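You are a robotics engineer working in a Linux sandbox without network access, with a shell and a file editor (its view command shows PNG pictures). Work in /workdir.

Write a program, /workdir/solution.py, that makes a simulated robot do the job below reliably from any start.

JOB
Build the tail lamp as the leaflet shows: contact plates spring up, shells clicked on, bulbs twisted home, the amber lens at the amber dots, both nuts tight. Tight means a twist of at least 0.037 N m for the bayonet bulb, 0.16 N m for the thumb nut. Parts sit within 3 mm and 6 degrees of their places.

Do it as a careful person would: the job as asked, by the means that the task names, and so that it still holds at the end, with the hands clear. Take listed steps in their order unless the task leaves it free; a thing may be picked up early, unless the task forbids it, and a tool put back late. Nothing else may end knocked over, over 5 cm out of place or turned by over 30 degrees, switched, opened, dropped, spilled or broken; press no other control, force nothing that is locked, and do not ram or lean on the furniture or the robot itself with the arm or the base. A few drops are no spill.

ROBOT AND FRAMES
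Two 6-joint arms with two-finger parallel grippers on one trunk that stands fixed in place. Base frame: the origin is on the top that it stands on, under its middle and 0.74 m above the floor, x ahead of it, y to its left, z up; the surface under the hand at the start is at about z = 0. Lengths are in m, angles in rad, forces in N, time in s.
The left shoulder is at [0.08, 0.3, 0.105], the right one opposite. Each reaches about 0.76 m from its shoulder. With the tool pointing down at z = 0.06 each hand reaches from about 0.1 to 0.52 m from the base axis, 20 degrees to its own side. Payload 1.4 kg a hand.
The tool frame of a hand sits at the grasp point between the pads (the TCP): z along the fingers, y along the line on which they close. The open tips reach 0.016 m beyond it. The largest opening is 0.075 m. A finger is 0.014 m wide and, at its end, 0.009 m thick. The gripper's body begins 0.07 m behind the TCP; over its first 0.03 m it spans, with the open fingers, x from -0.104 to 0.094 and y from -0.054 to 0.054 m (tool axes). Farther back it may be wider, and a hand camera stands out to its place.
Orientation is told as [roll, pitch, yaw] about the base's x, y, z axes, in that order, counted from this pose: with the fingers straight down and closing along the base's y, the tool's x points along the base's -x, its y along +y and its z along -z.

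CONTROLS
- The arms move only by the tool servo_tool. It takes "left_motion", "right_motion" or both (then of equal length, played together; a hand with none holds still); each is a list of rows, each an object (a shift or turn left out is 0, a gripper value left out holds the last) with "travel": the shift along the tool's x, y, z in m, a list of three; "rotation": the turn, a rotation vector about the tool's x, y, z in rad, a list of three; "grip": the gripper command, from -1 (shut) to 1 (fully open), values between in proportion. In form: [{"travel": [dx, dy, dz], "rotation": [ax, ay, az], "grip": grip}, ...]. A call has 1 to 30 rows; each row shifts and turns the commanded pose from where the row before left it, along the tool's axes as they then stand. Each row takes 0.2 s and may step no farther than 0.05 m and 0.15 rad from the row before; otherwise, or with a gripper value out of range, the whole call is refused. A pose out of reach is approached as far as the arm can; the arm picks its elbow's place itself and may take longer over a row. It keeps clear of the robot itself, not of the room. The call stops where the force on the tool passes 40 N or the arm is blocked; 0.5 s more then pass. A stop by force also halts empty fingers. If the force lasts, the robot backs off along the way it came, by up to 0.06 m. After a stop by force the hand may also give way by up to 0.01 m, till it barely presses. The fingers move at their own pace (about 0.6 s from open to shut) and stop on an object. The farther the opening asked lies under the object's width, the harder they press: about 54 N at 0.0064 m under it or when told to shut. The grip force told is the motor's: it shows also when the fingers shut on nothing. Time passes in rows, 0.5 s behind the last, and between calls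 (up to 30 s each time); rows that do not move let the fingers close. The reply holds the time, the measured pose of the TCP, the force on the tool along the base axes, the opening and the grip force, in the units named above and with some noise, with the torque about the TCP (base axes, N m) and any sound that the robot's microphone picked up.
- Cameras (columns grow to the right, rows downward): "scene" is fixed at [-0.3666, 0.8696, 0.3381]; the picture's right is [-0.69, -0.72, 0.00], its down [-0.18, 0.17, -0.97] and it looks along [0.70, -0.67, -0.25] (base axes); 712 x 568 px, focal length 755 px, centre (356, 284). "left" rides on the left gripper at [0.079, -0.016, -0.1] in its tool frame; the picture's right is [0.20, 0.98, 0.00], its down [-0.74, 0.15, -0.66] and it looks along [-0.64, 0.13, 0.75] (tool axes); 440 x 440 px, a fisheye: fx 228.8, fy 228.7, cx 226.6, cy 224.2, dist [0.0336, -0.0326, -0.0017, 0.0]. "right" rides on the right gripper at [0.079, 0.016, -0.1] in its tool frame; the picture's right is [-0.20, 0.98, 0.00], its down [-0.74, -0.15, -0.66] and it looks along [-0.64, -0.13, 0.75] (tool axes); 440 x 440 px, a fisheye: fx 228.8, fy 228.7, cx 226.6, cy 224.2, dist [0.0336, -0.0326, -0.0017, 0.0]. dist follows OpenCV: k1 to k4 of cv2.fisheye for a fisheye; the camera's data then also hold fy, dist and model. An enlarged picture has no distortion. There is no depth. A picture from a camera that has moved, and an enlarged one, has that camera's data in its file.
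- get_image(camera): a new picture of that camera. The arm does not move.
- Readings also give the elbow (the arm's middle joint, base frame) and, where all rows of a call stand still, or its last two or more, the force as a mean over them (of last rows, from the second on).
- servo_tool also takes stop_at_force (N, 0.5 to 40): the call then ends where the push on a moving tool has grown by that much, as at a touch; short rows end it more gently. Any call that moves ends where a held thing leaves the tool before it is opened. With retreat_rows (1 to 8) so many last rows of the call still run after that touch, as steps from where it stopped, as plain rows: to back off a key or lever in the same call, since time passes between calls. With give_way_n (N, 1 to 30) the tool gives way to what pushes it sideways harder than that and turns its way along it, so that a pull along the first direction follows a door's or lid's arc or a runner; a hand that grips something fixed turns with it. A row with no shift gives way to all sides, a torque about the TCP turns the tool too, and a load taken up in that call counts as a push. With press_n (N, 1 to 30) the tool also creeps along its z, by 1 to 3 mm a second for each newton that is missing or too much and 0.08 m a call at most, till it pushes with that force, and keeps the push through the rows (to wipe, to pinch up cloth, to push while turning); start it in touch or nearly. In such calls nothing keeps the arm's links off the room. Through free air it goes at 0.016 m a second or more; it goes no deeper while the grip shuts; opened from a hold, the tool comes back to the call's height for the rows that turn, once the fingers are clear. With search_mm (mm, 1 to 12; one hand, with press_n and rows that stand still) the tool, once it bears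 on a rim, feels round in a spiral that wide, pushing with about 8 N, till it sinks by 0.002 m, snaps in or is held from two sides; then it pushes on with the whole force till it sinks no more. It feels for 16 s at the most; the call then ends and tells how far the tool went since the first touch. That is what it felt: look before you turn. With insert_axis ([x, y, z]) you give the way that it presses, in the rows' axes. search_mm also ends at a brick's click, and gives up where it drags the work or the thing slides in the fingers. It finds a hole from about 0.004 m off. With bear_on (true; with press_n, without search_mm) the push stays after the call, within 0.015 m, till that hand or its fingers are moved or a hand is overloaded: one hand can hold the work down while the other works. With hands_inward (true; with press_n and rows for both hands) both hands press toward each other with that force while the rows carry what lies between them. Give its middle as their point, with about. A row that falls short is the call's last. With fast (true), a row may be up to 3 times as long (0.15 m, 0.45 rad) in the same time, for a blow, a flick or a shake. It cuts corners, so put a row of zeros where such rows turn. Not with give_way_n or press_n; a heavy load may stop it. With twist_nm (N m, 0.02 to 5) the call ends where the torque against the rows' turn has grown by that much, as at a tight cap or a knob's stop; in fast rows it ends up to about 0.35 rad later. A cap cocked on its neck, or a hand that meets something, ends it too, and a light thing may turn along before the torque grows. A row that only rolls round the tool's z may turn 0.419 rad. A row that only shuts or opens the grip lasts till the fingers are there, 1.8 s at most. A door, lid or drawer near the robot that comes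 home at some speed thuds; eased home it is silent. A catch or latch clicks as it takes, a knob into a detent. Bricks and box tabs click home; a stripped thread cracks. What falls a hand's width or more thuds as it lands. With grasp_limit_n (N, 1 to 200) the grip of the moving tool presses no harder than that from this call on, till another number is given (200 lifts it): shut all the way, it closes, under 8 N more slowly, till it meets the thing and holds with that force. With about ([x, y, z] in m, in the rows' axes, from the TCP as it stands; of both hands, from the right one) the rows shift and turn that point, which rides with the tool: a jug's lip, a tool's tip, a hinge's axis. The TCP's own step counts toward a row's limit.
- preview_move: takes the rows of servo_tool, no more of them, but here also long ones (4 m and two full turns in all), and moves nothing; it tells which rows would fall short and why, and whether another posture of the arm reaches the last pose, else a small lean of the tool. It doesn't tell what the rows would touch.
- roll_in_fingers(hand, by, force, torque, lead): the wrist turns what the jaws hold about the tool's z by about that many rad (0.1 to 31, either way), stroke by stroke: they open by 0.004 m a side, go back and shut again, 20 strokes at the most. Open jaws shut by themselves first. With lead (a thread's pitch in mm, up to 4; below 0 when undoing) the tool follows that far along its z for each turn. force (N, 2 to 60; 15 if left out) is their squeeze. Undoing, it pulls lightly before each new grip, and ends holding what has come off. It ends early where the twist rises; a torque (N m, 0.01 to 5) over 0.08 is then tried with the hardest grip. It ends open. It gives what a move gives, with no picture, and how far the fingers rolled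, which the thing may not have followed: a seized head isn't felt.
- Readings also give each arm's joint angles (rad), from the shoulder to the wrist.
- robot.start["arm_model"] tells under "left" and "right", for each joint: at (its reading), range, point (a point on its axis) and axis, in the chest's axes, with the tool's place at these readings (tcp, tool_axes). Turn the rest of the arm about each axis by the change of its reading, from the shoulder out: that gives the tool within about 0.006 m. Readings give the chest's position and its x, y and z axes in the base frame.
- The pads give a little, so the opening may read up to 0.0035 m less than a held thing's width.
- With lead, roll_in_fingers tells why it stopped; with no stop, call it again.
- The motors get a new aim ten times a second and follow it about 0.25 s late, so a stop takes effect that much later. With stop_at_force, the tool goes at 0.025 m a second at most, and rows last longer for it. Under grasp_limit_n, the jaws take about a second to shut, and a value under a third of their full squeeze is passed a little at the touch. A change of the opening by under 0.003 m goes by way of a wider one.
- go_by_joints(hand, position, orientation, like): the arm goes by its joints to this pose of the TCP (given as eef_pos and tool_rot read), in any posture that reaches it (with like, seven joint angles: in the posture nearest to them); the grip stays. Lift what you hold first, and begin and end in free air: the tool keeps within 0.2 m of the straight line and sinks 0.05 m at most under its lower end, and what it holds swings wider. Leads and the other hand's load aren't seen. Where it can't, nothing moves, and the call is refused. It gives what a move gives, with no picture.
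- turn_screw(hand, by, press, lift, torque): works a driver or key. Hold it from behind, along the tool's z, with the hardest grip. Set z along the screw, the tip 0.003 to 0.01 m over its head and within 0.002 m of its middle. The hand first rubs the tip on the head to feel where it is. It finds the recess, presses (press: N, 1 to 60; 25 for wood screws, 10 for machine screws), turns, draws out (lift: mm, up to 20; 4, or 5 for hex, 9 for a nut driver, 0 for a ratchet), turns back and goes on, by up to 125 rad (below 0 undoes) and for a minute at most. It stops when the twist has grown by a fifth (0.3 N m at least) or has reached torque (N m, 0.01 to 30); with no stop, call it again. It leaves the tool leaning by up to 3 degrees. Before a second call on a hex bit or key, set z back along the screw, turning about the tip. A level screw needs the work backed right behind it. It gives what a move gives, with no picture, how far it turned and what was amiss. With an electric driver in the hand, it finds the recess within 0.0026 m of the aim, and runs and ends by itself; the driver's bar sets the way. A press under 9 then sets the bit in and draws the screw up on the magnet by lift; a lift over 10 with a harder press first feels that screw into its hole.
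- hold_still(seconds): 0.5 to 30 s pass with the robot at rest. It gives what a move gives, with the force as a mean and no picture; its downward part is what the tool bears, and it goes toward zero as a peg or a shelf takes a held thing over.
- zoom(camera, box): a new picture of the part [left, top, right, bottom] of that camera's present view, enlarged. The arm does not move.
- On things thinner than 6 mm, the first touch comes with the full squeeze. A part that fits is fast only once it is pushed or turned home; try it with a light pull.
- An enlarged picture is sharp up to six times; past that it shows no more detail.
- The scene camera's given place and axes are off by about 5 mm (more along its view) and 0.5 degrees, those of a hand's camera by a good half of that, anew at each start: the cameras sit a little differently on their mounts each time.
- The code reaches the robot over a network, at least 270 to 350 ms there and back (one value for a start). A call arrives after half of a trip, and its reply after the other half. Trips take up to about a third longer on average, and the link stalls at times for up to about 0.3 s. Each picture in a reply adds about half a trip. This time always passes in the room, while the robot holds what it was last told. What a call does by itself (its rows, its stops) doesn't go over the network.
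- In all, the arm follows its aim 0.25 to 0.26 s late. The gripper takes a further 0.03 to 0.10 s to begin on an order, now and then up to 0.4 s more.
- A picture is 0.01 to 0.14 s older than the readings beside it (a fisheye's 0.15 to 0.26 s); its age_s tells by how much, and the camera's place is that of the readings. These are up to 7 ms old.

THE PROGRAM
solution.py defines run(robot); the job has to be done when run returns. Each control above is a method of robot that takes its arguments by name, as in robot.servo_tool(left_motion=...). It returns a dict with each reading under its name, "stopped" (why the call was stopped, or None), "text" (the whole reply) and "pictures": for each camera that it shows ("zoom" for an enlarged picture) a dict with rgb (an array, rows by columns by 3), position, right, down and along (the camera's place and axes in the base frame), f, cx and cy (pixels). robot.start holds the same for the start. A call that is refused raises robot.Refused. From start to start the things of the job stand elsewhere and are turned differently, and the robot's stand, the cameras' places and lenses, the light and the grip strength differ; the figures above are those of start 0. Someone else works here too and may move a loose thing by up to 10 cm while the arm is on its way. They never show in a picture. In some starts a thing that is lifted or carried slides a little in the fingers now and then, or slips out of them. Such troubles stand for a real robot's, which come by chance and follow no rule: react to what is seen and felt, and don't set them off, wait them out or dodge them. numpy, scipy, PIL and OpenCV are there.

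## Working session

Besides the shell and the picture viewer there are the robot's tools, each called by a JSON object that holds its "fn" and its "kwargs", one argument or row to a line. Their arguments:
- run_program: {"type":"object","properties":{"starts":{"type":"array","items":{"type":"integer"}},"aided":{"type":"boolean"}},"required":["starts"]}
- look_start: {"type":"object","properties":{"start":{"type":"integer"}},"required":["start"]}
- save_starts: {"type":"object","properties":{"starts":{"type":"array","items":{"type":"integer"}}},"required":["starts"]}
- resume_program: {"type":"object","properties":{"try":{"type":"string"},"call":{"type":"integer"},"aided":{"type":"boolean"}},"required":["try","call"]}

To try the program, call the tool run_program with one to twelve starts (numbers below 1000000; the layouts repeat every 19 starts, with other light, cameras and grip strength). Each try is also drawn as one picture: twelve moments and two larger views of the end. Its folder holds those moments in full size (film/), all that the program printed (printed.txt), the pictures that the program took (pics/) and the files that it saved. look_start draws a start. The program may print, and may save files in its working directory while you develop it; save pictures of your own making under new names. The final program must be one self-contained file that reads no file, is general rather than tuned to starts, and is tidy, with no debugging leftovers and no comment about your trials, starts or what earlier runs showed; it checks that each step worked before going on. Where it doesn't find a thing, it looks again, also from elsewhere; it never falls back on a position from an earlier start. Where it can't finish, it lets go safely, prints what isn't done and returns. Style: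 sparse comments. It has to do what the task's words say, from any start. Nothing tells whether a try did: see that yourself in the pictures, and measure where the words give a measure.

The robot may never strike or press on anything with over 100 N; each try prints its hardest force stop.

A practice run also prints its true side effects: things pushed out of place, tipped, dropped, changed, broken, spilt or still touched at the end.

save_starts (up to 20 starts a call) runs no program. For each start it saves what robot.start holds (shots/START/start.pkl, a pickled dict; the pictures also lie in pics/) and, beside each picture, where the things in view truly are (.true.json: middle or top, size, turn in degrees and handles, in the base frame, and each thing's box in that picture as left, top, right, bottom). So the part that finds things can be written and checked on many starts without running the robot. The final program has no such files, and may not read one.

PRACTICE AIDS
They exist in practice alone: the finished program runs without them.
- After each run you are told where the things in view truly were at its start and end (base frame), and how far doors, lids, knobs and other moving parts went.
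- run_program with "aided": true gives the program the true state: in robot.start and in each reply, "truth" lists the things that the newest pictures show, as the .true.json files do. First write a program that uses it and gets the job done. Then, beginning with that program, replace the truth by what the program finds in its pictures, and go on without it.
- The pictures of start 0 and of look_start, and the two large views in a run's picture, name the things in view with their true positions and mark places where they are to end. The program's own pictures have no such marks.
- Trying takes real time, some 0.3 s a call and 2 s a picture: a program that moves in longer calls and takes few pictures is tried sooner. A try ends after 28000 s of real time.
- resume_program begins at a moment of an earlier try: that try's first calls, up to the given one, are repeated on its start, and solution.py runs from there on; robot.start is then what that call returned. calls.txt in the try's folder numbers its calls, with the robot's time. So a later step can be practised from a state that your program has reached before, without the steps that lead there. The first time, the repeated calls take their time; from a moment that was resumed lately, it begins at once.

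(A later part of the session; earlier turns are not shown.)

View /tmp/m.png

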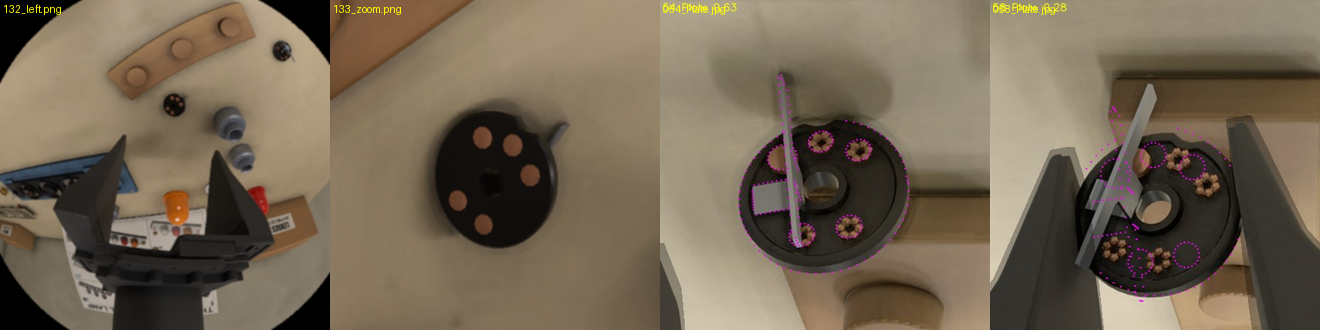

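```bash
cd /workdir; wc -l src/*.py; cat src/a_base.py src/d_kinds.py src/e_kin.py src/g_arm.py
```

```text
  100 src/a_base.py
  223 src/b_vision.py
  199 src/c_models.py
   87 src/d_kinds.py
   65 src/e_kin.py
   79 src/f_belief.py
  245 src/g_arm.py
  156 src/h_plan.py
  100 src/i_cell.py
  210 src/j_survey.py
  139 src/k_examine.py
   84 src/l_handle.py
  134 src/m_fit.py
   74 src/n_job.py
 1895 total
"""Builds the tail lamp: contact plates, shells, bulbs, lenses, bezel and thumb nuts."""
import contextlib
import copy
import itertools
import re
from collections import namedtuple

import cv2
import numpy as np
from scipy.spatial.transform import Rotation

MM = 1e-3
DEG = np.pi / 180
EX, EY, EZ = np.eye(3)
TOOL_DOWN = np.diag([-1.0, 1.0, -1.0])
HANDS = ("left", "right")
OPENING = 0.075


# ---------------------------------------------------------------- geometry

def rot(vector):
    return Rotation.from_rotvec(vector).as_matrix()


def unrot(matrix):
    return Rotation.from_matrix(matrix).as_rotvec()


def norm(v):
    return np.linalg.norm(v, axis=-1)


def unit(v):
    v = np.asarray(v, float)
    return v / (norm(v)[..., None] + 1e-12)


def flat(v):
    return np.asarray(v) * [1.0, 1.0, 0.0]


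def angle(a, b):
    return np.arccos(np.clip((unit(a) * unit(b)).sum(-1), -1, 1))


def turn_onto(a, b):
    """The smallest rotation that takes direction a to direction b."""
    axis = np.cross(a, b)
    if norm(axis) < 1e-9:
        axis = np.cross(a, [0.6, 0.8, 0.0])
    return rot(unit(axis) * angle(a, b))


def steps(reach, step):
    return np.arange(-(reach // step), reach // step + 1) * step


class Pose:
    """Axes and a place; arrays of poses can be composed and indexed."""

    def __init__(self, R=np.eye(3), p=np.zeros(3)):
        self.R, self.p = np.array(R, float), np.array(p, float)

    def __matmul__(self, other):
        return Pose(self.R @ other.R, (self.R @ other.p[..., None])[..., 0] + self.p)

    def __getitem__(self, index):
        return Pose(self.R[index], self.p[index])

    def __call__(self, points):
        return np.asarray(points) @ self.R.T + self.p

    @property
    def inv(self):
        return Pose(self.R.T, -self.R.T @ self.p)

    @property
    def z(self):
        return self.R[..., 2]

    def shifted(self, shift):
        return Pose(self.R, self.p + shift)

    def moved(self, step):
        """Shifted by step[:3] and turned by step[3:] about its own origin, in the parent's axes."""
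        return Pose(rot(step[3:]) @ self.R, self.p + step[:3])

    def minus(self, other):
        return np.r_[self.p - other.p, unrot(self.R @ other.R.T)]


def stack(poses):
    return Pose([pose.R for pose in poses], [pose.p for pose in poses])


def turns(count):
    return stack([Pose(rot(EZ * 2 * np.pi * i / count)) for i in range(count)])


# ---------------------------------------------------------------- the kinds of part and how each is held

# pose: the tool in the part's frame; spins: how many turns about the part's axis give the same grasp.
Grasp = namedtuple("Grasp", "pose width spins cost")


def grasp(contact, lean, depth, width, spins=24, turn=0, cost=0.0):
    """Closes along the part's y turned by turn, leaning about that line, the contact depth beyond the TCP."""
    R = rot(EZ * turn * DEG) @ rot(-EY * lean * DEG) @ TOOL_DOWN
    pose = Pose(R, (np.array(contact) - R[:, 2] * depth) * MM)
    return Grasp(pose, width * MM, spins, cost + min(abs(lean) / 30, 1.3) ** 2)


def side_grasps(high, low, depth, width, turns=(0, 180)):
    """Grasps all round a toppled part: at height high from its top's side, at low from its foot's."""
    leans = [*range(35, 61, 3), *range(65, 116, 10), *range(120, 146, 3), 160, 180]
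    return [grasp((0, 0, high if a < 90 else low), k * a, depth, width, 1, turn)
            for a in leans for k in (-1, 1) for turn in turns]


LEANS = (0, 10, -10, 20, -20, 30, -30, 37, -37, 43)

# shade: its colour; squeeze: N; lying: its tilt (degrees) when it lies on its side.
Kind = namedtuple("Kind", "name model shade grasps side_grasps squeeze lying fitting twist")
# Heights of its foot: where to look on the way down, at the rim it must pass, where it comes to bear,
# the most that is surely in, and when home; push: N.
Fitting = namedtuple("Fitting", "halts rim bears inside rest push")
# least and most: how far it may take to turn home; torque: what counts as tight; pitch: m a turn.
Twist = namedtuple("Twist", "least most torque pitch")


def fitting(halts, heights, push):
    return Fitting(np.array(halts) * MM, *np.array(heights) * MM, push)


CONTACT = Kind("contact plate", PLATE, "dark",
               [grasp((-3, 0, 12.5 + abs(a) / 14), a, 9, 0.7, 1, t) for a in LEANS for t in (90, 270)],
               side_grasps(1.8, 1.8, 11.5, 26.5, (0, 90, 180, 270)), 200, None, fitting([36], (22.5, 20, 20.5, 20), 4), None)
SOCKET = Kind("socket shell", SHELL, "slate", [grasp((0, 0, 15 + abs(a) / 15), a, 9, 38) for a in LEANS],
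              side_grasps(15, 8, 9, 38), 200, 90, fitting([48], (34.5, 16, 19, 16), 10), None)
LIGHT = Kind("bulb", BULB, "brass", [grasp((0, 0, 27), a, 7, 19) for a in LEANS], side_grasps(27, 27, 11.5, 19),
             16, 85.5, fitting([63], (50, 36.5, 38.5, 34.5), 4), Twist(70 * DEG, 330 * DEG, 0.07, 8 * MM))
AMBER, RED, WHITE = (Kind(name + " lens", LENS, name, [grasp((0, 0, 25), a, 4, 45.5) for a in LEANS],
                          side_grasps(25, 25, 6, 45.5), 25, 97, fitting([80], (39, 16, 18.5, 16), 4), None)
                     for name in ("amber", "red", "white"))
FRAME = Kind("bezel", BEZEL, "grey",
             [grasp((0, y, 2.5), a, 10 - abs(a) / 15, 58, 2, 90, (y / 18) ** 2) for a in LEANS for y in (0, 33, -33, 66, -66)],
             [], 200, None, fitting([88, 66, 54], (37, 23, 25.5, 23), 4), None)
THUMB = Kind("thumb nut", NUT, "brass", [grasp((0, 0, 10.5 + abs(a) / 15), a, 10, 23.6) for a in LEANS],
             side_grasps(12, 7, 11.5, 23.6), 35, 90, fitting([56], (37, 34, 33.5, 28), 4),
             Twist(1000 * DEG, 4000 * DEG, 0.2, 1 * MM))
KINDS = (CONTACT, SOCKET, LIGHT, AMBER, RED, WHITE, FRAME, THUMB)


def resting(model, R):
    """The model turned by R, on the table with its middle over the origin."""
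    return Pose(R, -flat(R @ model.middle) - EZ * (np.vstack(model.solids()) @ R[2]).min())


class Thing:
    """A part on the table or in the lamp. It is sure once it has been recognised from close by."""

    def __init__(self, kind, pose, votes=0.0):
        self.kind, self.pose, self.votes = kind, pose, votes
        self.seat, self.sure, self.firm, self.tried = None, False, True, []

    @property
    def model(self):
        return self.kind.model

    @property
    def middle(self):
        return self.pose(self.model.middle)

    @property
    def points(self):
        return self.pose(np.vstack(self.model.solids()))

    @property
    def top(self):
        return self.points[:, 2].max()

    @property
    def upright(self):
        return angle(self.pose.z, EZ) < 45 * DEG


# ---------------------------------------------------------------- kinematics

class Linkage:
    """Closed-form kinematics. Joints: swing, shoulder, elbow, wrist pitch, wrist side, roll."""

    def __init__(self, model, chest):
        used = [i for i, (low, high) in enumerate(model["range"]) if high > low]
        points, axes = np.array(model["point"])[used] + chest, np.array(model["axis"])[used]
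        tool = Pose(np.array(model["tool_axes"]).T, np.array(model["tcp"]) + chest)
        wrist = points[5] + axes[5] * ((points[4] - points[5]) @ axes[5])
        self.base = flat(points[0])
        self.shoulder = np.array([norm(flat(points[1]) - self.base), points[1][2]])
        self.lengths = norm(np.diff([*points[1:4], wrist], axis=0))
        self.wrist = tool.inv(wrist)
        zero = self.joints(tool.R, tool.p) - np.array(model["at"])[used]
        self.limits = np.array(model["range"])[used] + zero[:, None]
        self.limits[[0, 4, 5]] = np.outer(np.minimum(np.ptp(self.limits[[0, 4, 5]], axis=1) / 2, 2.5), [-1, 1])

    def joints(self, R, p):
        """Joint angles for tool poses (arrays of them too); not a number where out of reach."""
        w = p + R @ self.wrist - self.base
        swing = np.arctan2(w[..., 1], w[..., 0])
        out = unit(flat(w))
        across, z = np.cross(EZ, out), R[..., 2]
        side = np.arcsin(np.clip((z * across).sum(-1), -1, 1))
        pitch = np.pi - np.arctan2((z * out).sum(-1), -z[..., 2])
        roll = np.arctan2((R[..., 0] * across).sum(-1), (R[..., 1] * across).sum(-1))
        upper, fore, hand = self.lengths
        r = norm(flat(w)) - hand * np.sin(pitch) - self.shoulder[0]
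        h = w[..., 2] - hand * np.cos(pitch) - self.shoulder[1]
        cosine = (r * r + h * h - upper ** 2 - fore ** 2) / (2 * upper * fore)
        elbow = np.arccos(np.where(np.abs(cosine) < 1, cosine, np.nan))
        shoulder = np.arctan2(r, h) - np.arctan2(fore * np.sin(elbow), upper + fore * np.cos(elbow))
        return np.stack([swing, shoulder, elbow, pitch - shoulder - elbow, side, roll], -1)

    def chain(self, q):
        """Tool axes and place, and a point on and the axis of each joint."""
        q = np.asarray(q)[..., None]
        out = np.cos(q[..., 0, :]) * EX + np.sin(q[..., 0, :]) * EY
        across = np.cross(EZ, out)
        points = [self.base + 0 * out, self.base + out * self.shoulder[0] + EZ * self.shoulder[1]]
        for i, length in enumerate(self.lengths):
            pitch = q[..., 1:i + 2, :].sum(-2)
            link = out * np.sin(pitch) + EZ * np.cos(pitch)
            points.append(points[-1] + length * link)
        side, roll = q[..., 4, :], q[..., 5, :]
        x, z = np.cross(across, link), link * np.cos(side) + across * np.sin(side)
        y = np.cross(z, x)
        R = np.stack([x * np.cos(roll) + y * np.sin(roll), y * np.cos(roll) - x * np.sin(roll), z], -1)
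        axes = np.stack([EZ + 0 * out, across, across, across, -x, z], -2)
        return R, points[-1] - R @ self.wrist, np.stack(points + points[-1:], -2), axes

    def pose(self, q):
        return Pose(*self.chain(q)[:2])

    def jacobian(self, q):
        _, p, points, axes = self.chain(q)
        return np.vstack([np.cross(axes, p - points).T, axes.T])

    def margin(self, q):
        """How far (rad) the joints are from their ends and the elbow from straight."""
        room = np.minimum(q - self.limits[:, 0], self.limits[:, 1] - q).min(-1)
        return np.nan_to_num(np.minimum(room, (q[..., 2] - 0.3) / 2), nan=-9.0)


# ---------------------------------------------------------------- one arm

class Failed(Exception):
    """A step that did not work out."""


# How far each joint trails its command, and how hard (N/m) the hand resists being pushed up.
FRICTION = np.radians([0.05, 0.17, 0.17, 0.4, 0.48, 0.5])
STIFFNESS = 2300.0


def hull(opening):
    """Points on the fingers, the gripper's body and its camera, in the tool frame."""
    tip = np.array([(7, 0, 16), (7, 9, 16), (-7, 9, 16), (-7, 0, 16)])
    root = np.array([(7, 0, -62), (7, 40, -62), (-45, 24, -62), (-90, 4, -62)])
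    finger = np.vstack([tip, np.linspace(tip, root, 7)[1:, 1:].reshape(-1, 3)]) * MM + EY * opening / 2
    side = np.vstack([finger, block((-100, 0, -100), (9, 54, -70)), block((60, 0, -130), (100, 22, -102))])
    return np.vstack([side, side * [1, -1, 1]])


def between(a, b, count):
    step = b.minus(a)
    return [a.moved(step * (i + 1) / count) for i in range(count)]


def read_pose(reply, hand):
    return Pose(Rotation.from_euler("xyz", reply[hand + "_tool_rot"]).as_matrix() @ TOOL_DOWN, reply[hand + "_eef_pos"])


class Arm:
    """Moves and looks in true coordinates. read and aim are the tool's pose as the motors tell it and are told it;
    lead is how far the aim has lately had to lie beyond the reading."""

    def __init__(self, cell, hand, start):
        self.cell, self.hand, self.belief = cell, hand, cell.belief
        self.link = self.belief.links[hand]
        self.read = self.aim = read_pose(start, hand)
        self.lead = np.zeros(6)
        self.q = self.link.joints(self.read.R, self.read.p)
        self.lens = View(start["pictures"][hand])
        self.held = self.grasp = self.table = None
        self.parked = False
        self.update(start)

    def update(self, reply):
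        if self.hand + "_eef_pos" in reply:
            self.opening, self.force = reply[self.hand + "_grip_width"], np.array(reply[self.hand + "_wrist_force"])
            self.torque = np.array(reply[self.hand + "_ft_torque"])
            self.is_at(read_pose(reply, self.hand))

    def is_at(self, read):
        q = self.link.joints(read.R, read.p)
        if np.isfinite(q).all():
            if np.abs(q - self.q).max() > 0.1 * DEG:
                self.belief.forget(self.hand, np.abs(q - self.q))
            self.read, self.q = read, q

    @property
    def tool(self):
        return self.belief.tool(self.hand, self.q)

    def joints(self, R, p):
        return self.belief.joints(self.hand, R, p)

    def as_read(self, pose):
        q = self.joints(pose.R, pose.p)
        if not np.isfinite(q).all():
            raise Failed("a pose is out of reach")
        return self.link.pose(q)

    def body(self):
        """Points on the gripper and on what it holds, in the tool frame."""
        load = [self.grasp(solid) for solid in self.held.model.solids()] if self.held else []
        return np.vstack([hull(self.opening)] + [points[::3] for points in load])

    # Moving

    def play(self, aims, grip=None, **options):
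        """Commands a series of poses as read; tells whether a twist or a search ended the move."""
        rows = []
        for a, b in zip([self.aim] + aims, aims):
            step = a.inv @ b
            parts = [a] + between(a, b, int(max(norm(step.p) / 0.049, norm(unrot(step.R)) / 0.148)) + 1)
            moves = [c.inv @ d for c, d in zip(parts, parts[1:])]
            rows += [{"travel": move.p.round(7).tolist(), "rotation": unrot(move.R).round(7).tolist()} for move in moves]
        if grip is not None:
            rows[0]["grip"] = float(np.clip(2 * grip / OPENING - 1, -1, 1))
        for i in range(0, len(rows), 30):
            reply = self.cell.call("servo_tool", **{self.hand + "_motion": rows[i:i + 30]}, **options)
            if reply["stopped"] or "out of reach" in reply["text"]:
                self.aim = self.read
                if re.search("twist|torque|it sank|held from two", reply["stopped"] or ""):
                    return True
                raise Failed(f"the {self.hand} hand did not get where it was sent")
        self.aim = aims[-1]
        return False

    def grip(self, opening, **options):
        self.play([self.aim], opening, **options)

    def steer(self, path, grip=None, free=True, **options):
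        """Along joint angles from the present ones on, each joint led by as much as its friction holds it back."""
        if not np.isfinite(path).all():
            raise Failed("a pose is out of reach")
        padded = np.vstack([path[0], path, path[-1]])
        way = np.tanh((padded[3:] - padded[:-3]) / (0.08 * DEG))
        aims = [self.link.pose(q).moved(self.lead) for q in path[1:] + FRICTION * way]
        ended = self.play(aims + aims[-1:] * 2, grip, **options)
        if free:
            most = np.repeat([6 * MM, 2 * DEG], 3)
            self.lead += 0.6 * np.clip(self.link.pose(path[-1]).minus(self.read), -most, most)
        return ended

    def trace(self, poses, **options):
        poses = stack(poses)
        return self.steer(np.vstack([self.q, self.joints(poses.R, poses.p)]), **options)

    def line(self, *goals, step=0.012, **options):
        """Straight from pose to pose."""
        poses = [self.tool]
        for goal in goals:
            change = goal.minus(poses[-1])
            poses += between(poses[-1], goal, int(max(norm(change[:3]) / step, norm(change[3:]) / (8 * step))) + 1)
        self.trace(poses[1:], **options)

    def settle(self, goal, within=0.8 * MM, tries=3):
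        """Down to a pose, and down to it anew while the tool ends up beside it."""
        for again in range(tries):
            self.line(*[goal.shifted(EZ * 4 * MM)] * (again > 0), goal, step=3 * MM)
            if norm(goal.minus(self.tool)[:2]) < within:
                return

    def press(self, force, depth=0.0, **options):
        """Creeps straight down, by about depth, till the hand bears on something; tells whether a search found a hold."""
        down = unit(self.as_read(self.tool.shifted(-EZ * 0.01)).p - self.read.p)
        rows = [self.aim] * (7 + int(depth / 0.003))
        found = self.play(rows, press_n=force, insert_axis=(down @ self.aim.R).tolist(), **options)
        if not found:
            bearing = self.read.p + self.lead[:3] - EZ * (1.5 * MM + force / STIFFNESS)
            sunk = down * (bearing - self.aim.p)[2] / down[2]
            self.aim = Pose(self.aim.R, bearing if "search_mm" in options else self.aim.p + sunk)
        return found

    def relax(self):
        """Takes the push off what the hand touches."""
        self.line(self.tool, free=False)

    def raised(self, pose, height, body):
        """Joints that hold the body above a height over this pose, leaning outward as far as the wrist needs."""
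        across = np.cross(EZ, unit(flat(pose.p - self.link.base)))
        R = rot(-across * np.arange(0, 75, 1.5)[:, None] * DEG) @ pose.R
        lowest = (R[:, 2] @ body.T).min(1) + pose.p[2]
        q = self.joints(R, pose.p + EZ * np.maximum(height - lowest, 0)[:, None])
        margin = self.link.margin(q)
        return q[np.argmax(np.minimum(margin, 2 * DEG))]

    def route(self, goal, height, body, drawn_in):
        def climb(pose):
            lowest = pose(body)[:, 2].min()
            return [self.raised(pose, h, body) for h in np.r_[np.arange(lowest, height, 0.012), height]]
        up, down = climb(self.tool), climb(goal)
        over = np.linspace(up[-1], down[-1], int(np.nan_to_num(np.abs(down[-1] - up[-1]).max()) / (3 * DEG)) + 6)
        share = np.minimum(2 * np.sin(np.linspace(0, np.pi, len(over))), 1)[:, None] * drawn_in
        over[:, 1:4] += share * (np.radians([10, 90, 75]) - over[:, 1:4])
        return np.array(up + [self.raised(self.belief.tool(self.hand, q), height, body) for q in over] + down[::-1])

    def travel(self, goal, grip=None):
        """Up, over and down to a pose, on the lowest way that clears everything."""
        body, room = self.body(), self.cell.room(self.held)
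        routes = []
        for height, drawn_in in itertools.product((0.075, 0.1, 0.13, 0.17), (0, 0.8)):
            path = self.route(goal, height, body, drawn_in)
            if np.isfinite(path).all():
                gaps = room.gaps(np.array([self.belief.tool(self.hand, q)(body) for q in path])).min(1)
                gaps = np.minimum(gaps, room.wrist_gaps(self.link, path))
                routes.append((min(gaps.min() - min(gaps[0], gaps[-1], 0.015), -2 * MM), -height, -drawn_in, path))
                if routes[-1][0] >= -2 * MM:
                    break
        if not routes:
            raise Failed("no way to a pose")
        self.follow(max(routes, key=lambda r: r[:3])[3], grip)

    def follow(self, path, grip=None):
        poses = [self.link.pose(q) for q in path]
        moves = np.array([b.minus(a) for a, b in zip(poses, poses[1:])])
        pace = 0.03 if self.held else 0.04
        rows = np.r_[0, np.cumsum(np.maximum(norm(moves[:, :3]) / pace, norm(moves[:, 3:]) / 0.135) + 1e-6)]
        count = int(rows[-1]) + 3
        marks = np.cumsum(np.minimum(np.minimum(np.arange(count), np.arange(count)[::-1]) + 1, 2))
        at = marks / marks[-1] * rows[-1]
        self.steer(np.vstack([self.q, np.column_stack([np.interp(at, rows, joint) for joint in path.T])]), grip)

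    # Looking

    def view(self, picture):
        view = View(picture)
        self.is_at(view.told @ self.belief.mounts[self.hand].inv)
        view.q, view.hand, view.opening = self.q, self.hand, self.opening
        view.pose = self.belief.camera(self.hand, self.q)
        return view

    def look(self):
        return self.view(self.cell.call("get_image", camera=self.hand)["pictures"][self.hand])

    def zoom(self, points, margin=8 * MM):
        self.lens.pose = self.belief.camera(self.hand, self.q)
        u = self.lens.pixels(points)
        half = max(np.ptp(u, axis=0).max() / 2 + margin * self.lens.scale(points.mean(0)), self.lens.size[0] / 12)
        half = min(half, self.lens.size.min() / 2)
        middle = np.clip((u.min(0) + u.max(0)) / 2, half, self.lens.size - half)
        box = np.round(np.r_[middle - half, middle + half]).astype(int).tolist()
        return self.view(self.cell.call("zoom", camera=self.hand, box=box)["pictures"]["zoom"])

    def unblocked(self, view, but=None):
        """A view from where the camera is now believed to be, without the gripper and the things other than but."""
        tool = self.belief.tool(self.hand, view.q)
        view.pose = tool @ self.belief.mount(self.hand)
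        solids = [tool(solid) for solid in Fingers(view.opening).solids()]
        for thing in self.cell.things:
            pose = tool @ self.grasp if thing is self.held else thing.pose
            nearer = but is None or norm(pose.p - view.pose.p) < norm(but.pose.p - view.pose.p) - 0.02
            if thing.sure and thing is not but and nearer:
                solids += [pose(solid) for solid in thing.model.solids()]
        return view.behind(solids)

    def calibrate(self, view, model, thing, least):
        """Fits a thing whose pose follows from the filter's state, and lets the filter learn from it."""
        H = self.belief.slopes(self.hand, view.q, thing)
        pose, doubt = thing(self.belief.x), self.belief.doubt(H)
        sigma = np.sqrt(np.diag(doubt))
        fit = locate(view, model, pose, np.linalg.inv(doubt), np.clip(3.5 * sigma[:3].max(), 4 * MM, 0.07),
                     2 * sigma[2], min(2.5 * sigma[5], 10 * DEG))
        good = fit.share > 0.55 and fit.count > least
        if good:
            self.belief.absorb(H, fit.pose.minus(pose), fit.info)
        return good

    def sight_lamp(self, view=None, least=25):
        return self.calibrate(self.unblocked(view or self.look()), LAMP, self.belief.lamp, least)

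    def sight_fingers(self, view):
        view.pose = self.belief.camera(self.hand, view.q)
        return self.calibrate(view, Fingers(view.opening), lambda x: self.belief.tool(self.hand, view.q, x), 70)
```

```bash
cd /workdir; cat src/h_plan.py src/i_cell.py
```

```text
# ---------------------------------------------------------------- planning

class Room:
    """Distances to all that stands on the table, from a map of heights."""
    CELL, LEVEL, CORNER, SHAPE = 3 * MM, 5 * MM, np.array([-0.15, -0.96]), (640, 320)

    def __init__(self, heights):
        layers, blocked, above = [], None, np.float32(1)
        for level in np.arange(0, 0.15, self.LEVEL):
            free = np.uint8(heights <= level + MM)
            if blocked is None or (free != blocked).any():
                blocked, distance = free, cv2.distanceTransform(free, cv2.DIST_L2, 5) * self.CELL
            above = np.minimum(distance, above + self.LEVEL)
            layers.append(above)
        self.field = np.array(layers) - self.CELL / 2
        self.near = cv2.dilate(heights, np.ones((29, 29)))

    @classmethod
    def cells(cls, points):
        return (points[..., :2] - cls.CORNER) / cls.CELL

    @classmethod
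    def index(cls, points):
        i = np.clip(np.nan_to_num(np.round(cls.cells(points))), 0, np.array(cls.SHAPE[::-1]) - 1).astype(int)
        return i[..., 1], i[..., 0]

    @classmethod
    def under(cls, corners):
        mask = np.zeros(cls.SHAPE, np.uint8)
        return cv2.fillConvexPoly(mask, cv2.convexHull(np.int32(np.round(cls.cells(corners) * 8))), 1, shift=3) > 0

    @classmethod
    def add(cls, heights, corners):
        np.maximum(heights, corners[:, 2].max(), out=heights, where=cls.under(corners))

    def gaps(self, points):
        level = np.clip(np.nan_to_num(points[..., 2]) / self.LEVEL, 0, len(self.field) - 1).astype(int)
        return self.field[(level, *self.index(points))]

    def wrist_gaps(self, link, q):
        """How far the wrist's motors are above what stands near them."""
        _, _, points, axes = link.chain(q)
        motors = np.stack([points[..., 3, :], points[..., 4, :], points[..., 4, :] + 0.06 * axes[..., 4, :]], -2)
        return (motors[..., 2] - 0.045 - self.near[self.index(motors)]).min(-1)


def strain(arm, room, tools, opening, lift):
    """The costs of tool poses that are reached from lift above: infinite where out of reach or in something's way."""
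    cost = np.full(tools.p.shape[:-1], np.inf)
    corners = hull(opening)
    tips = corners[:, 2] > 0
    floor = tools.R[..., 2, :] @ corners.T + tools.p[..., 2:] - 5 * MM * ~tips
    left = (floor.min(-1) > 0) & (tools.z[..., 2] < -0.4)
    low, high = (arm.joints(tools.R[left], tools.p[left] + EZ * up) for up in (0, lift))
    margin = np.minimum(arm.link.margin(low), arm.link.margin(high))
    reached = margin > 2 * DEG
    left[left], q, margin = reached, low[reached], margin[reached]
    points = corners @ tools.R[left].transpose(0, 2, 1) + tools.p[left][:, None]
    gap = np.minimum(room.gaps(points) - 2 * MM * ~tips, np.where(tips, 1, floor[left] + 3 * MM)).min(1)
    cost[left] = (3 * np.exp(-margin / (4 * DEG)) + 4 * np.exp(-gap / (4 * MM)) + 0.05 * q[:, 5] ** 2
                  + np.where((gap > 1 * MM) & (room.wrist_gaps(arm.link, q) > 0), 0, np.inf))
    return cost


def opened(grasp, slack=10 * MM):
    return min(grasp.width + slack, OPENING)


def best_pick(arm, room, thing, grasp):
    """The cheapest way to take a thing with one of a grasp's spins: cost, tool pose in its frame, and opening."""
    spins = turns(grasp.spins if thing.upright else min(grasp.spins, 2)) @ grasp.pose
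    tools = thing.pose @ spins
    doubts = sum(3 * np.exp(((tools.R * R).sum((1, 2)) - 3) / 0.15) for hand, R in thing.tried if hand == arm.hand)
    options = []
    for slack, extra in ((22 * MM, 0), (11 * MM, 0.7)):
        costs = strain(arm, room, tools, opened(grasp, slack), 0.02) + extra + doubts
        options.append((costs.min(), spins[np.argmin(costs)], opened(grasp, slack)))
    return min(options, key=lambda option: option[0])


def longest_stroke(arm, room, seat, grasp):
    """For turning a part clockwise on its seat: the cost, the part's pose to begin at and the angle."""
    goals = seat @ turns(48)[::-1]
    tools = goals @ grasp.pose
    costs = strain(arm, room, tools, opened(grasp, 0), 0.016)
    order = np.argsort(np.nan_to_num(arm.joints(tools.R, tools.p)[:, 5], nan=9))
    runs = []
    for start in order[costs[order] < 5]:
        fine = np.roll(costs < 5, -start)
        runs.append((np.argmin(fine), start))
    count, start = max(runs, default=(0, 0))
    stroke = min(count - 1, 26) * 2 * np.pi / 48
    return (costs[start] / 3 + (2 / stroke) ** 2 if stroke > 0.5 else np.inf), goals[start], stroke


def best_end(arm, room, kind, seat, grasp):
    """The cheapest way to hold a part on its seat: the cost and the part's pose."""
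    if kind.twist:
        return longest_stroke(arm, room, seat, grasp)[:2] if grasp is kind.grasps[0] else (np.inf, seat)
    if not any(grasp is other for other in kind.grasps):
        return np.inf, seat
    goals = seat @ turns(2 if kind is FRAME else 24)
    costs = strain(arm, room, goals @ grasp.pose, opened(grasp), kind.fitting.halts[0] - kind.fitting.rest - 4 * MM)
    return costs.min(), goals[np.argmin(costs)]


def ways_to_lie(thing):
    """Poses to let a thing go in, each with the number of the pose it comes to rest in and a cost."""
    ways = [(np.eye(3), 0, 0.0)]
    if not thing.upright:
        heading = unit(flat(thing.pose.R[:, 1 if abs(thing.pose.R[2, 1]) < 0.7 else 0]))
        ways.append((np.array([heading, np.cross(EZ, heading), EZ]) @ thing.pose.R, 1, 0.0))
        if thing.kind is CONTACT:
            ways += [(rot(axis * k * a * DEG), 0, (a / 45) ** 4) for axis in (EX, EY) for k in (-1, 1) for a in (20, 45, 54, 62)]
        elif thing.pose.z[2] < -0.7:
            ways.append((rot(EY * thing.kind.lying * DEG), 2, 0.0))
    Rs, ends, costs = zip(*ways)
    return stack([resting(thing.model, R) for R in Rs]), np.array(ends), np.array(costs)


# hold: the tool's pose in the part's frame; goal: the part's pose when it is let go, on its seat if final.
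Move = namedtuple("Move", "cost arm grasp hold opening goal final")


def plan(arms, room, thing, seat, spots):
    """The first move of the cheapest way to the seat; on the way the part may be put down at some of the spots."""
    kind = thing.kind
    options = [(arm, grasp) for arm in arms for grasp in kind.grasps + ([] if thing.upright else kind.side_grasps)]
    picks = [best_pick(arm, room, thing, grasp) for arm, grasp in options]
    ends = [best_end(arm, room, kind, seat, grasp) for arm, grasp in options]
    own = np.array([grasp.cost for _, grasp in options])
    to_take, to_end = np.array([pick[0] for pick in picks]) + own, np.array([end[0] for end in ends])

    def move(i, cost, goal, final):
        (arm, grasp), (_, hold, opening) = options[i], picks[i]
        return Move(to_take[i] + cost, arm, grasp, hold, opening, goal @ grasp.pose @ hold.inv, final)
    best = np.argmin(to_take + to_end)
    direct = move(best, *ends[best], True)
    if direct.cost < 5 or len(spots) == 0:
        return direct

    ways, lands, extra = ways_to_lie(thing)
    places = stack([Pose(p=spot) for spot in spots])[:, None] @ turns(18) @ ways[:, None, None]
    handling = np.array([strain(arm, room, places @ grasp.pose, opened(grasp), 0.02) for arm, grasp in options])
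    detour = 4 + 3 * (norm(spots - thing.middle) + norm(spots - seat.p) - norm(thing.middle - seat.p))
    to_go = to_end
    for _ in range(3):
        onward = (handling + (own + to_go)[:, None, None, None]).min(0)
        if kind.lying:
            level = np.abs(ways.z[:, 2]) > 0.9
            onward[level] = onward[level].min(-1, keepdims=True)
        total = (handling + onward[lands] + extra[:, None, None] + detour[:, None]).reshape(len(options), -1)
        to_go = np.minimum(to_end, total.min(1))
    best = np.argmin(to_take + total.min(1))
    goal = places[np.unravel_index(np.argmin(total[best]), places.p.shape[:-1])]
    return min(direct, move(best, total[best].min(), goal, False), key=lambda option: option.cost)
# ---------------------------------------------------------------- the robot and its table

GROUND = np.dstack([Room.CORNER + np.dstack(np.meshgrid(*map(np.arange, Room.SHAPE[::-1]))) * Room.CELL, np.zeros(Room.SHAPE)])


class Cell:
    def __init__(self, robot):
        start = robot.start
        links = {hand: Linkage(start["arm_model"][hand], np.array(start["chest position"])) for hand in HANDS}
        mounts = {hand: read_pose(start, hand).inv @ View(start["pictures"][hand]).told for hand in HANDS}
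        self.robot, self.belief, self.things, self.sounds = robot, Calibration(links, mounts), [], []
        self.arms = [Arm(self, hand, start) for hand in HANDS]
        self.fixtures, self.bare = np.zeros(Room.SHAPE, np.float32), np.zeros(Room.SHAPE, bool)
        self.robot_parts = [spokes(16) * 0.065 + EZ * 0.04, spokes(16) * 0.04 + EZ]
        for link in links.values():
            self.robot_parts += [link.base + spokes(16) * 0.055 + EZ * 0.16, link.base + block((-36, -100, 0), (36, 100, 22))]

    def call(self, name, **arguments):
        try:
            reply = getattr(self.robot, name)(**arguments)
        except self.robot.Refused as refusal:
            raise Failed(f"a call was refused: {refusal}") from refusal
        self.sounds += re.findall(r"\b(snap|pop|crack)\b", " ".join(re.findall(r"heard: (.*)", reply["text"])))
        for arm in self.arms:
            arm.update(reply)
        return reply

    def span(self):
        """The range of y that the arms keep to: their own places and the work round the jig."""
        return min(self.belief.lamp().p[1] - 0.62, -0.45), max(self.belief.lamp().p[1] + 0.65, 0.45)

    def room(self, without=None):
        heights, lamp = self.fixtures.copy(), self.belief.lamp()
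        if without is not None:
            heights[Room.under(without.middle + spokes(12) * min(without.model.radius + 6 * MM, 0.04)) & (heights < 0.02)] = 0
        low, high = self.span()
        heights[(GROUND[..., 1] < low) | (GROUND[..., 1] > high + 0.1)] = 1
        solids = [lamp(block((-52, -165, 0), (52, 165, 8))), lamp(block((-29, -140, 0), (29, 140, 15.5)))]
        solids += [lamp(block((-3, y - 3, 0), (3, y + 3, 37))) for y in STUDS]
        for thing in self.things:
            if thing is not without:
                solids += [thing.pose(solid) for solid in thing.model.solids()]
        for corners in solids + self.robot_parts:
            Room.add(heights, corners)
        return Room(heights)

    def seat(self, kind, y):
        return self.belief.lamp() @ Pose(p=[0, y * MM, kind.fitting.rest])

    def spots(self, room, thing):
        """Free places on the table where a part can be put down, spread out from it to the lamp and beyond."""
        if thing.kind is FRAME:
            return np.zeros((0, 3))
        free = np.minimum(cv2.distanceTransform(np.uint8(self.bare), cv2.DIST_L2, 5) * Room.CELL, room.field[0])
        reach = np.min([norm(GROUND - arm.link.base) for arm in self.arms], 0)
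        worth = np.minimum(free - thing.model.radius, 0.045) * (reach > 0.19) * (reach < 0.5) * (GROUND[..., 0] > 0.12)
        worth -= 0.03 * np.minimum(norm(GROUND - thing.middle), norm(GROUND - self.belief.lamp().p)) * (worth > 0)
        spots = []
        while worth.max() > 0.012 and len(spots) < (40 if thing.upright else 14):
            spots.append(GROUND.reshape(-1, 3)[worth.argmax()])
            worth[norm(GROUND - spots[-1]) < (0.04 if thing.upright else 0.08)] = 0
        return np.array(spots).reshape(-1, 3)

    def viewpoint(self, target, distance, used=()):
        """An arm and a pose with a clear view of a point, from another side than the camera places used."""
        room, choices = self.room(), []
        for arm in self.arms:
            out = unit(flat(target - arm.link.base))
            tools, costs = [], []
            for turn, lean, ahead in itertools.product(range(-105, 106, 35), range(-20, 61, 10), (0.0, 0.4)):
                R = rot(EZ * np.arctan2(out[1], out[0])) @ rot(-EY * lean * DEG) @ rot(EZ * turn * DEG) @ TOOL_DOWN
                tool = Pose(R, target - R @ unit([0.2 - ahead, 0, 1]) * distance)
                sight = target - tool(self.belief.mounts[arm.hand].p)
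                repeat = sum(4 * np.exp(-(angle(sight, target - place) / 0.5) ** 2) for place in used)
                tools.append(tool)
                costs.append(((angle(sight, -EZ) - 0.55) / 0.3) ** 2 + (turn / 90) ** 2 + ahead + repeat
                             + 100 * max(0.08 - tool.p[2], 0) + 3 * norm(flat(target - arm.link.base)) + 0.3 * arm.parked)
            costs = costs + strain(arm, room, stack(tools), OPENING, 0)
            choices.append((costs.min(), arm, tools[np.argmin(costs)]))
        cost, arm, tool = min(choices, key=lambda choice: choice[0])
        if np.isinf(cost):
            raise Failed("a place cannot be looked at")
        return arm, tool

    def park(self, arm):
        """Folds an arm up, swung as far from the other one as there is room."""
        side, (low, high) = np.sign(arm.link.base[1]), self.span()
        room = min(arm.link.base[1] - low if side < 0 else high - arm.link.base[1], 0.4)
        swing = np.arcsin(np.clip((room - 0.1) / 0.3, 0, 0.95))
        arm.travel(self.belief.tool(arm.hand, np.r_[side * swing, np.radians([-10, 99, 90, 0, 0])]), OPENING)
        arm.parked = True

    def engage(self, arm):
        """Makes way for an arm."""
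        for other in self.arms:
            if other is not arm and not other.parked:
                self.park(other)
        arm.parked = False
```

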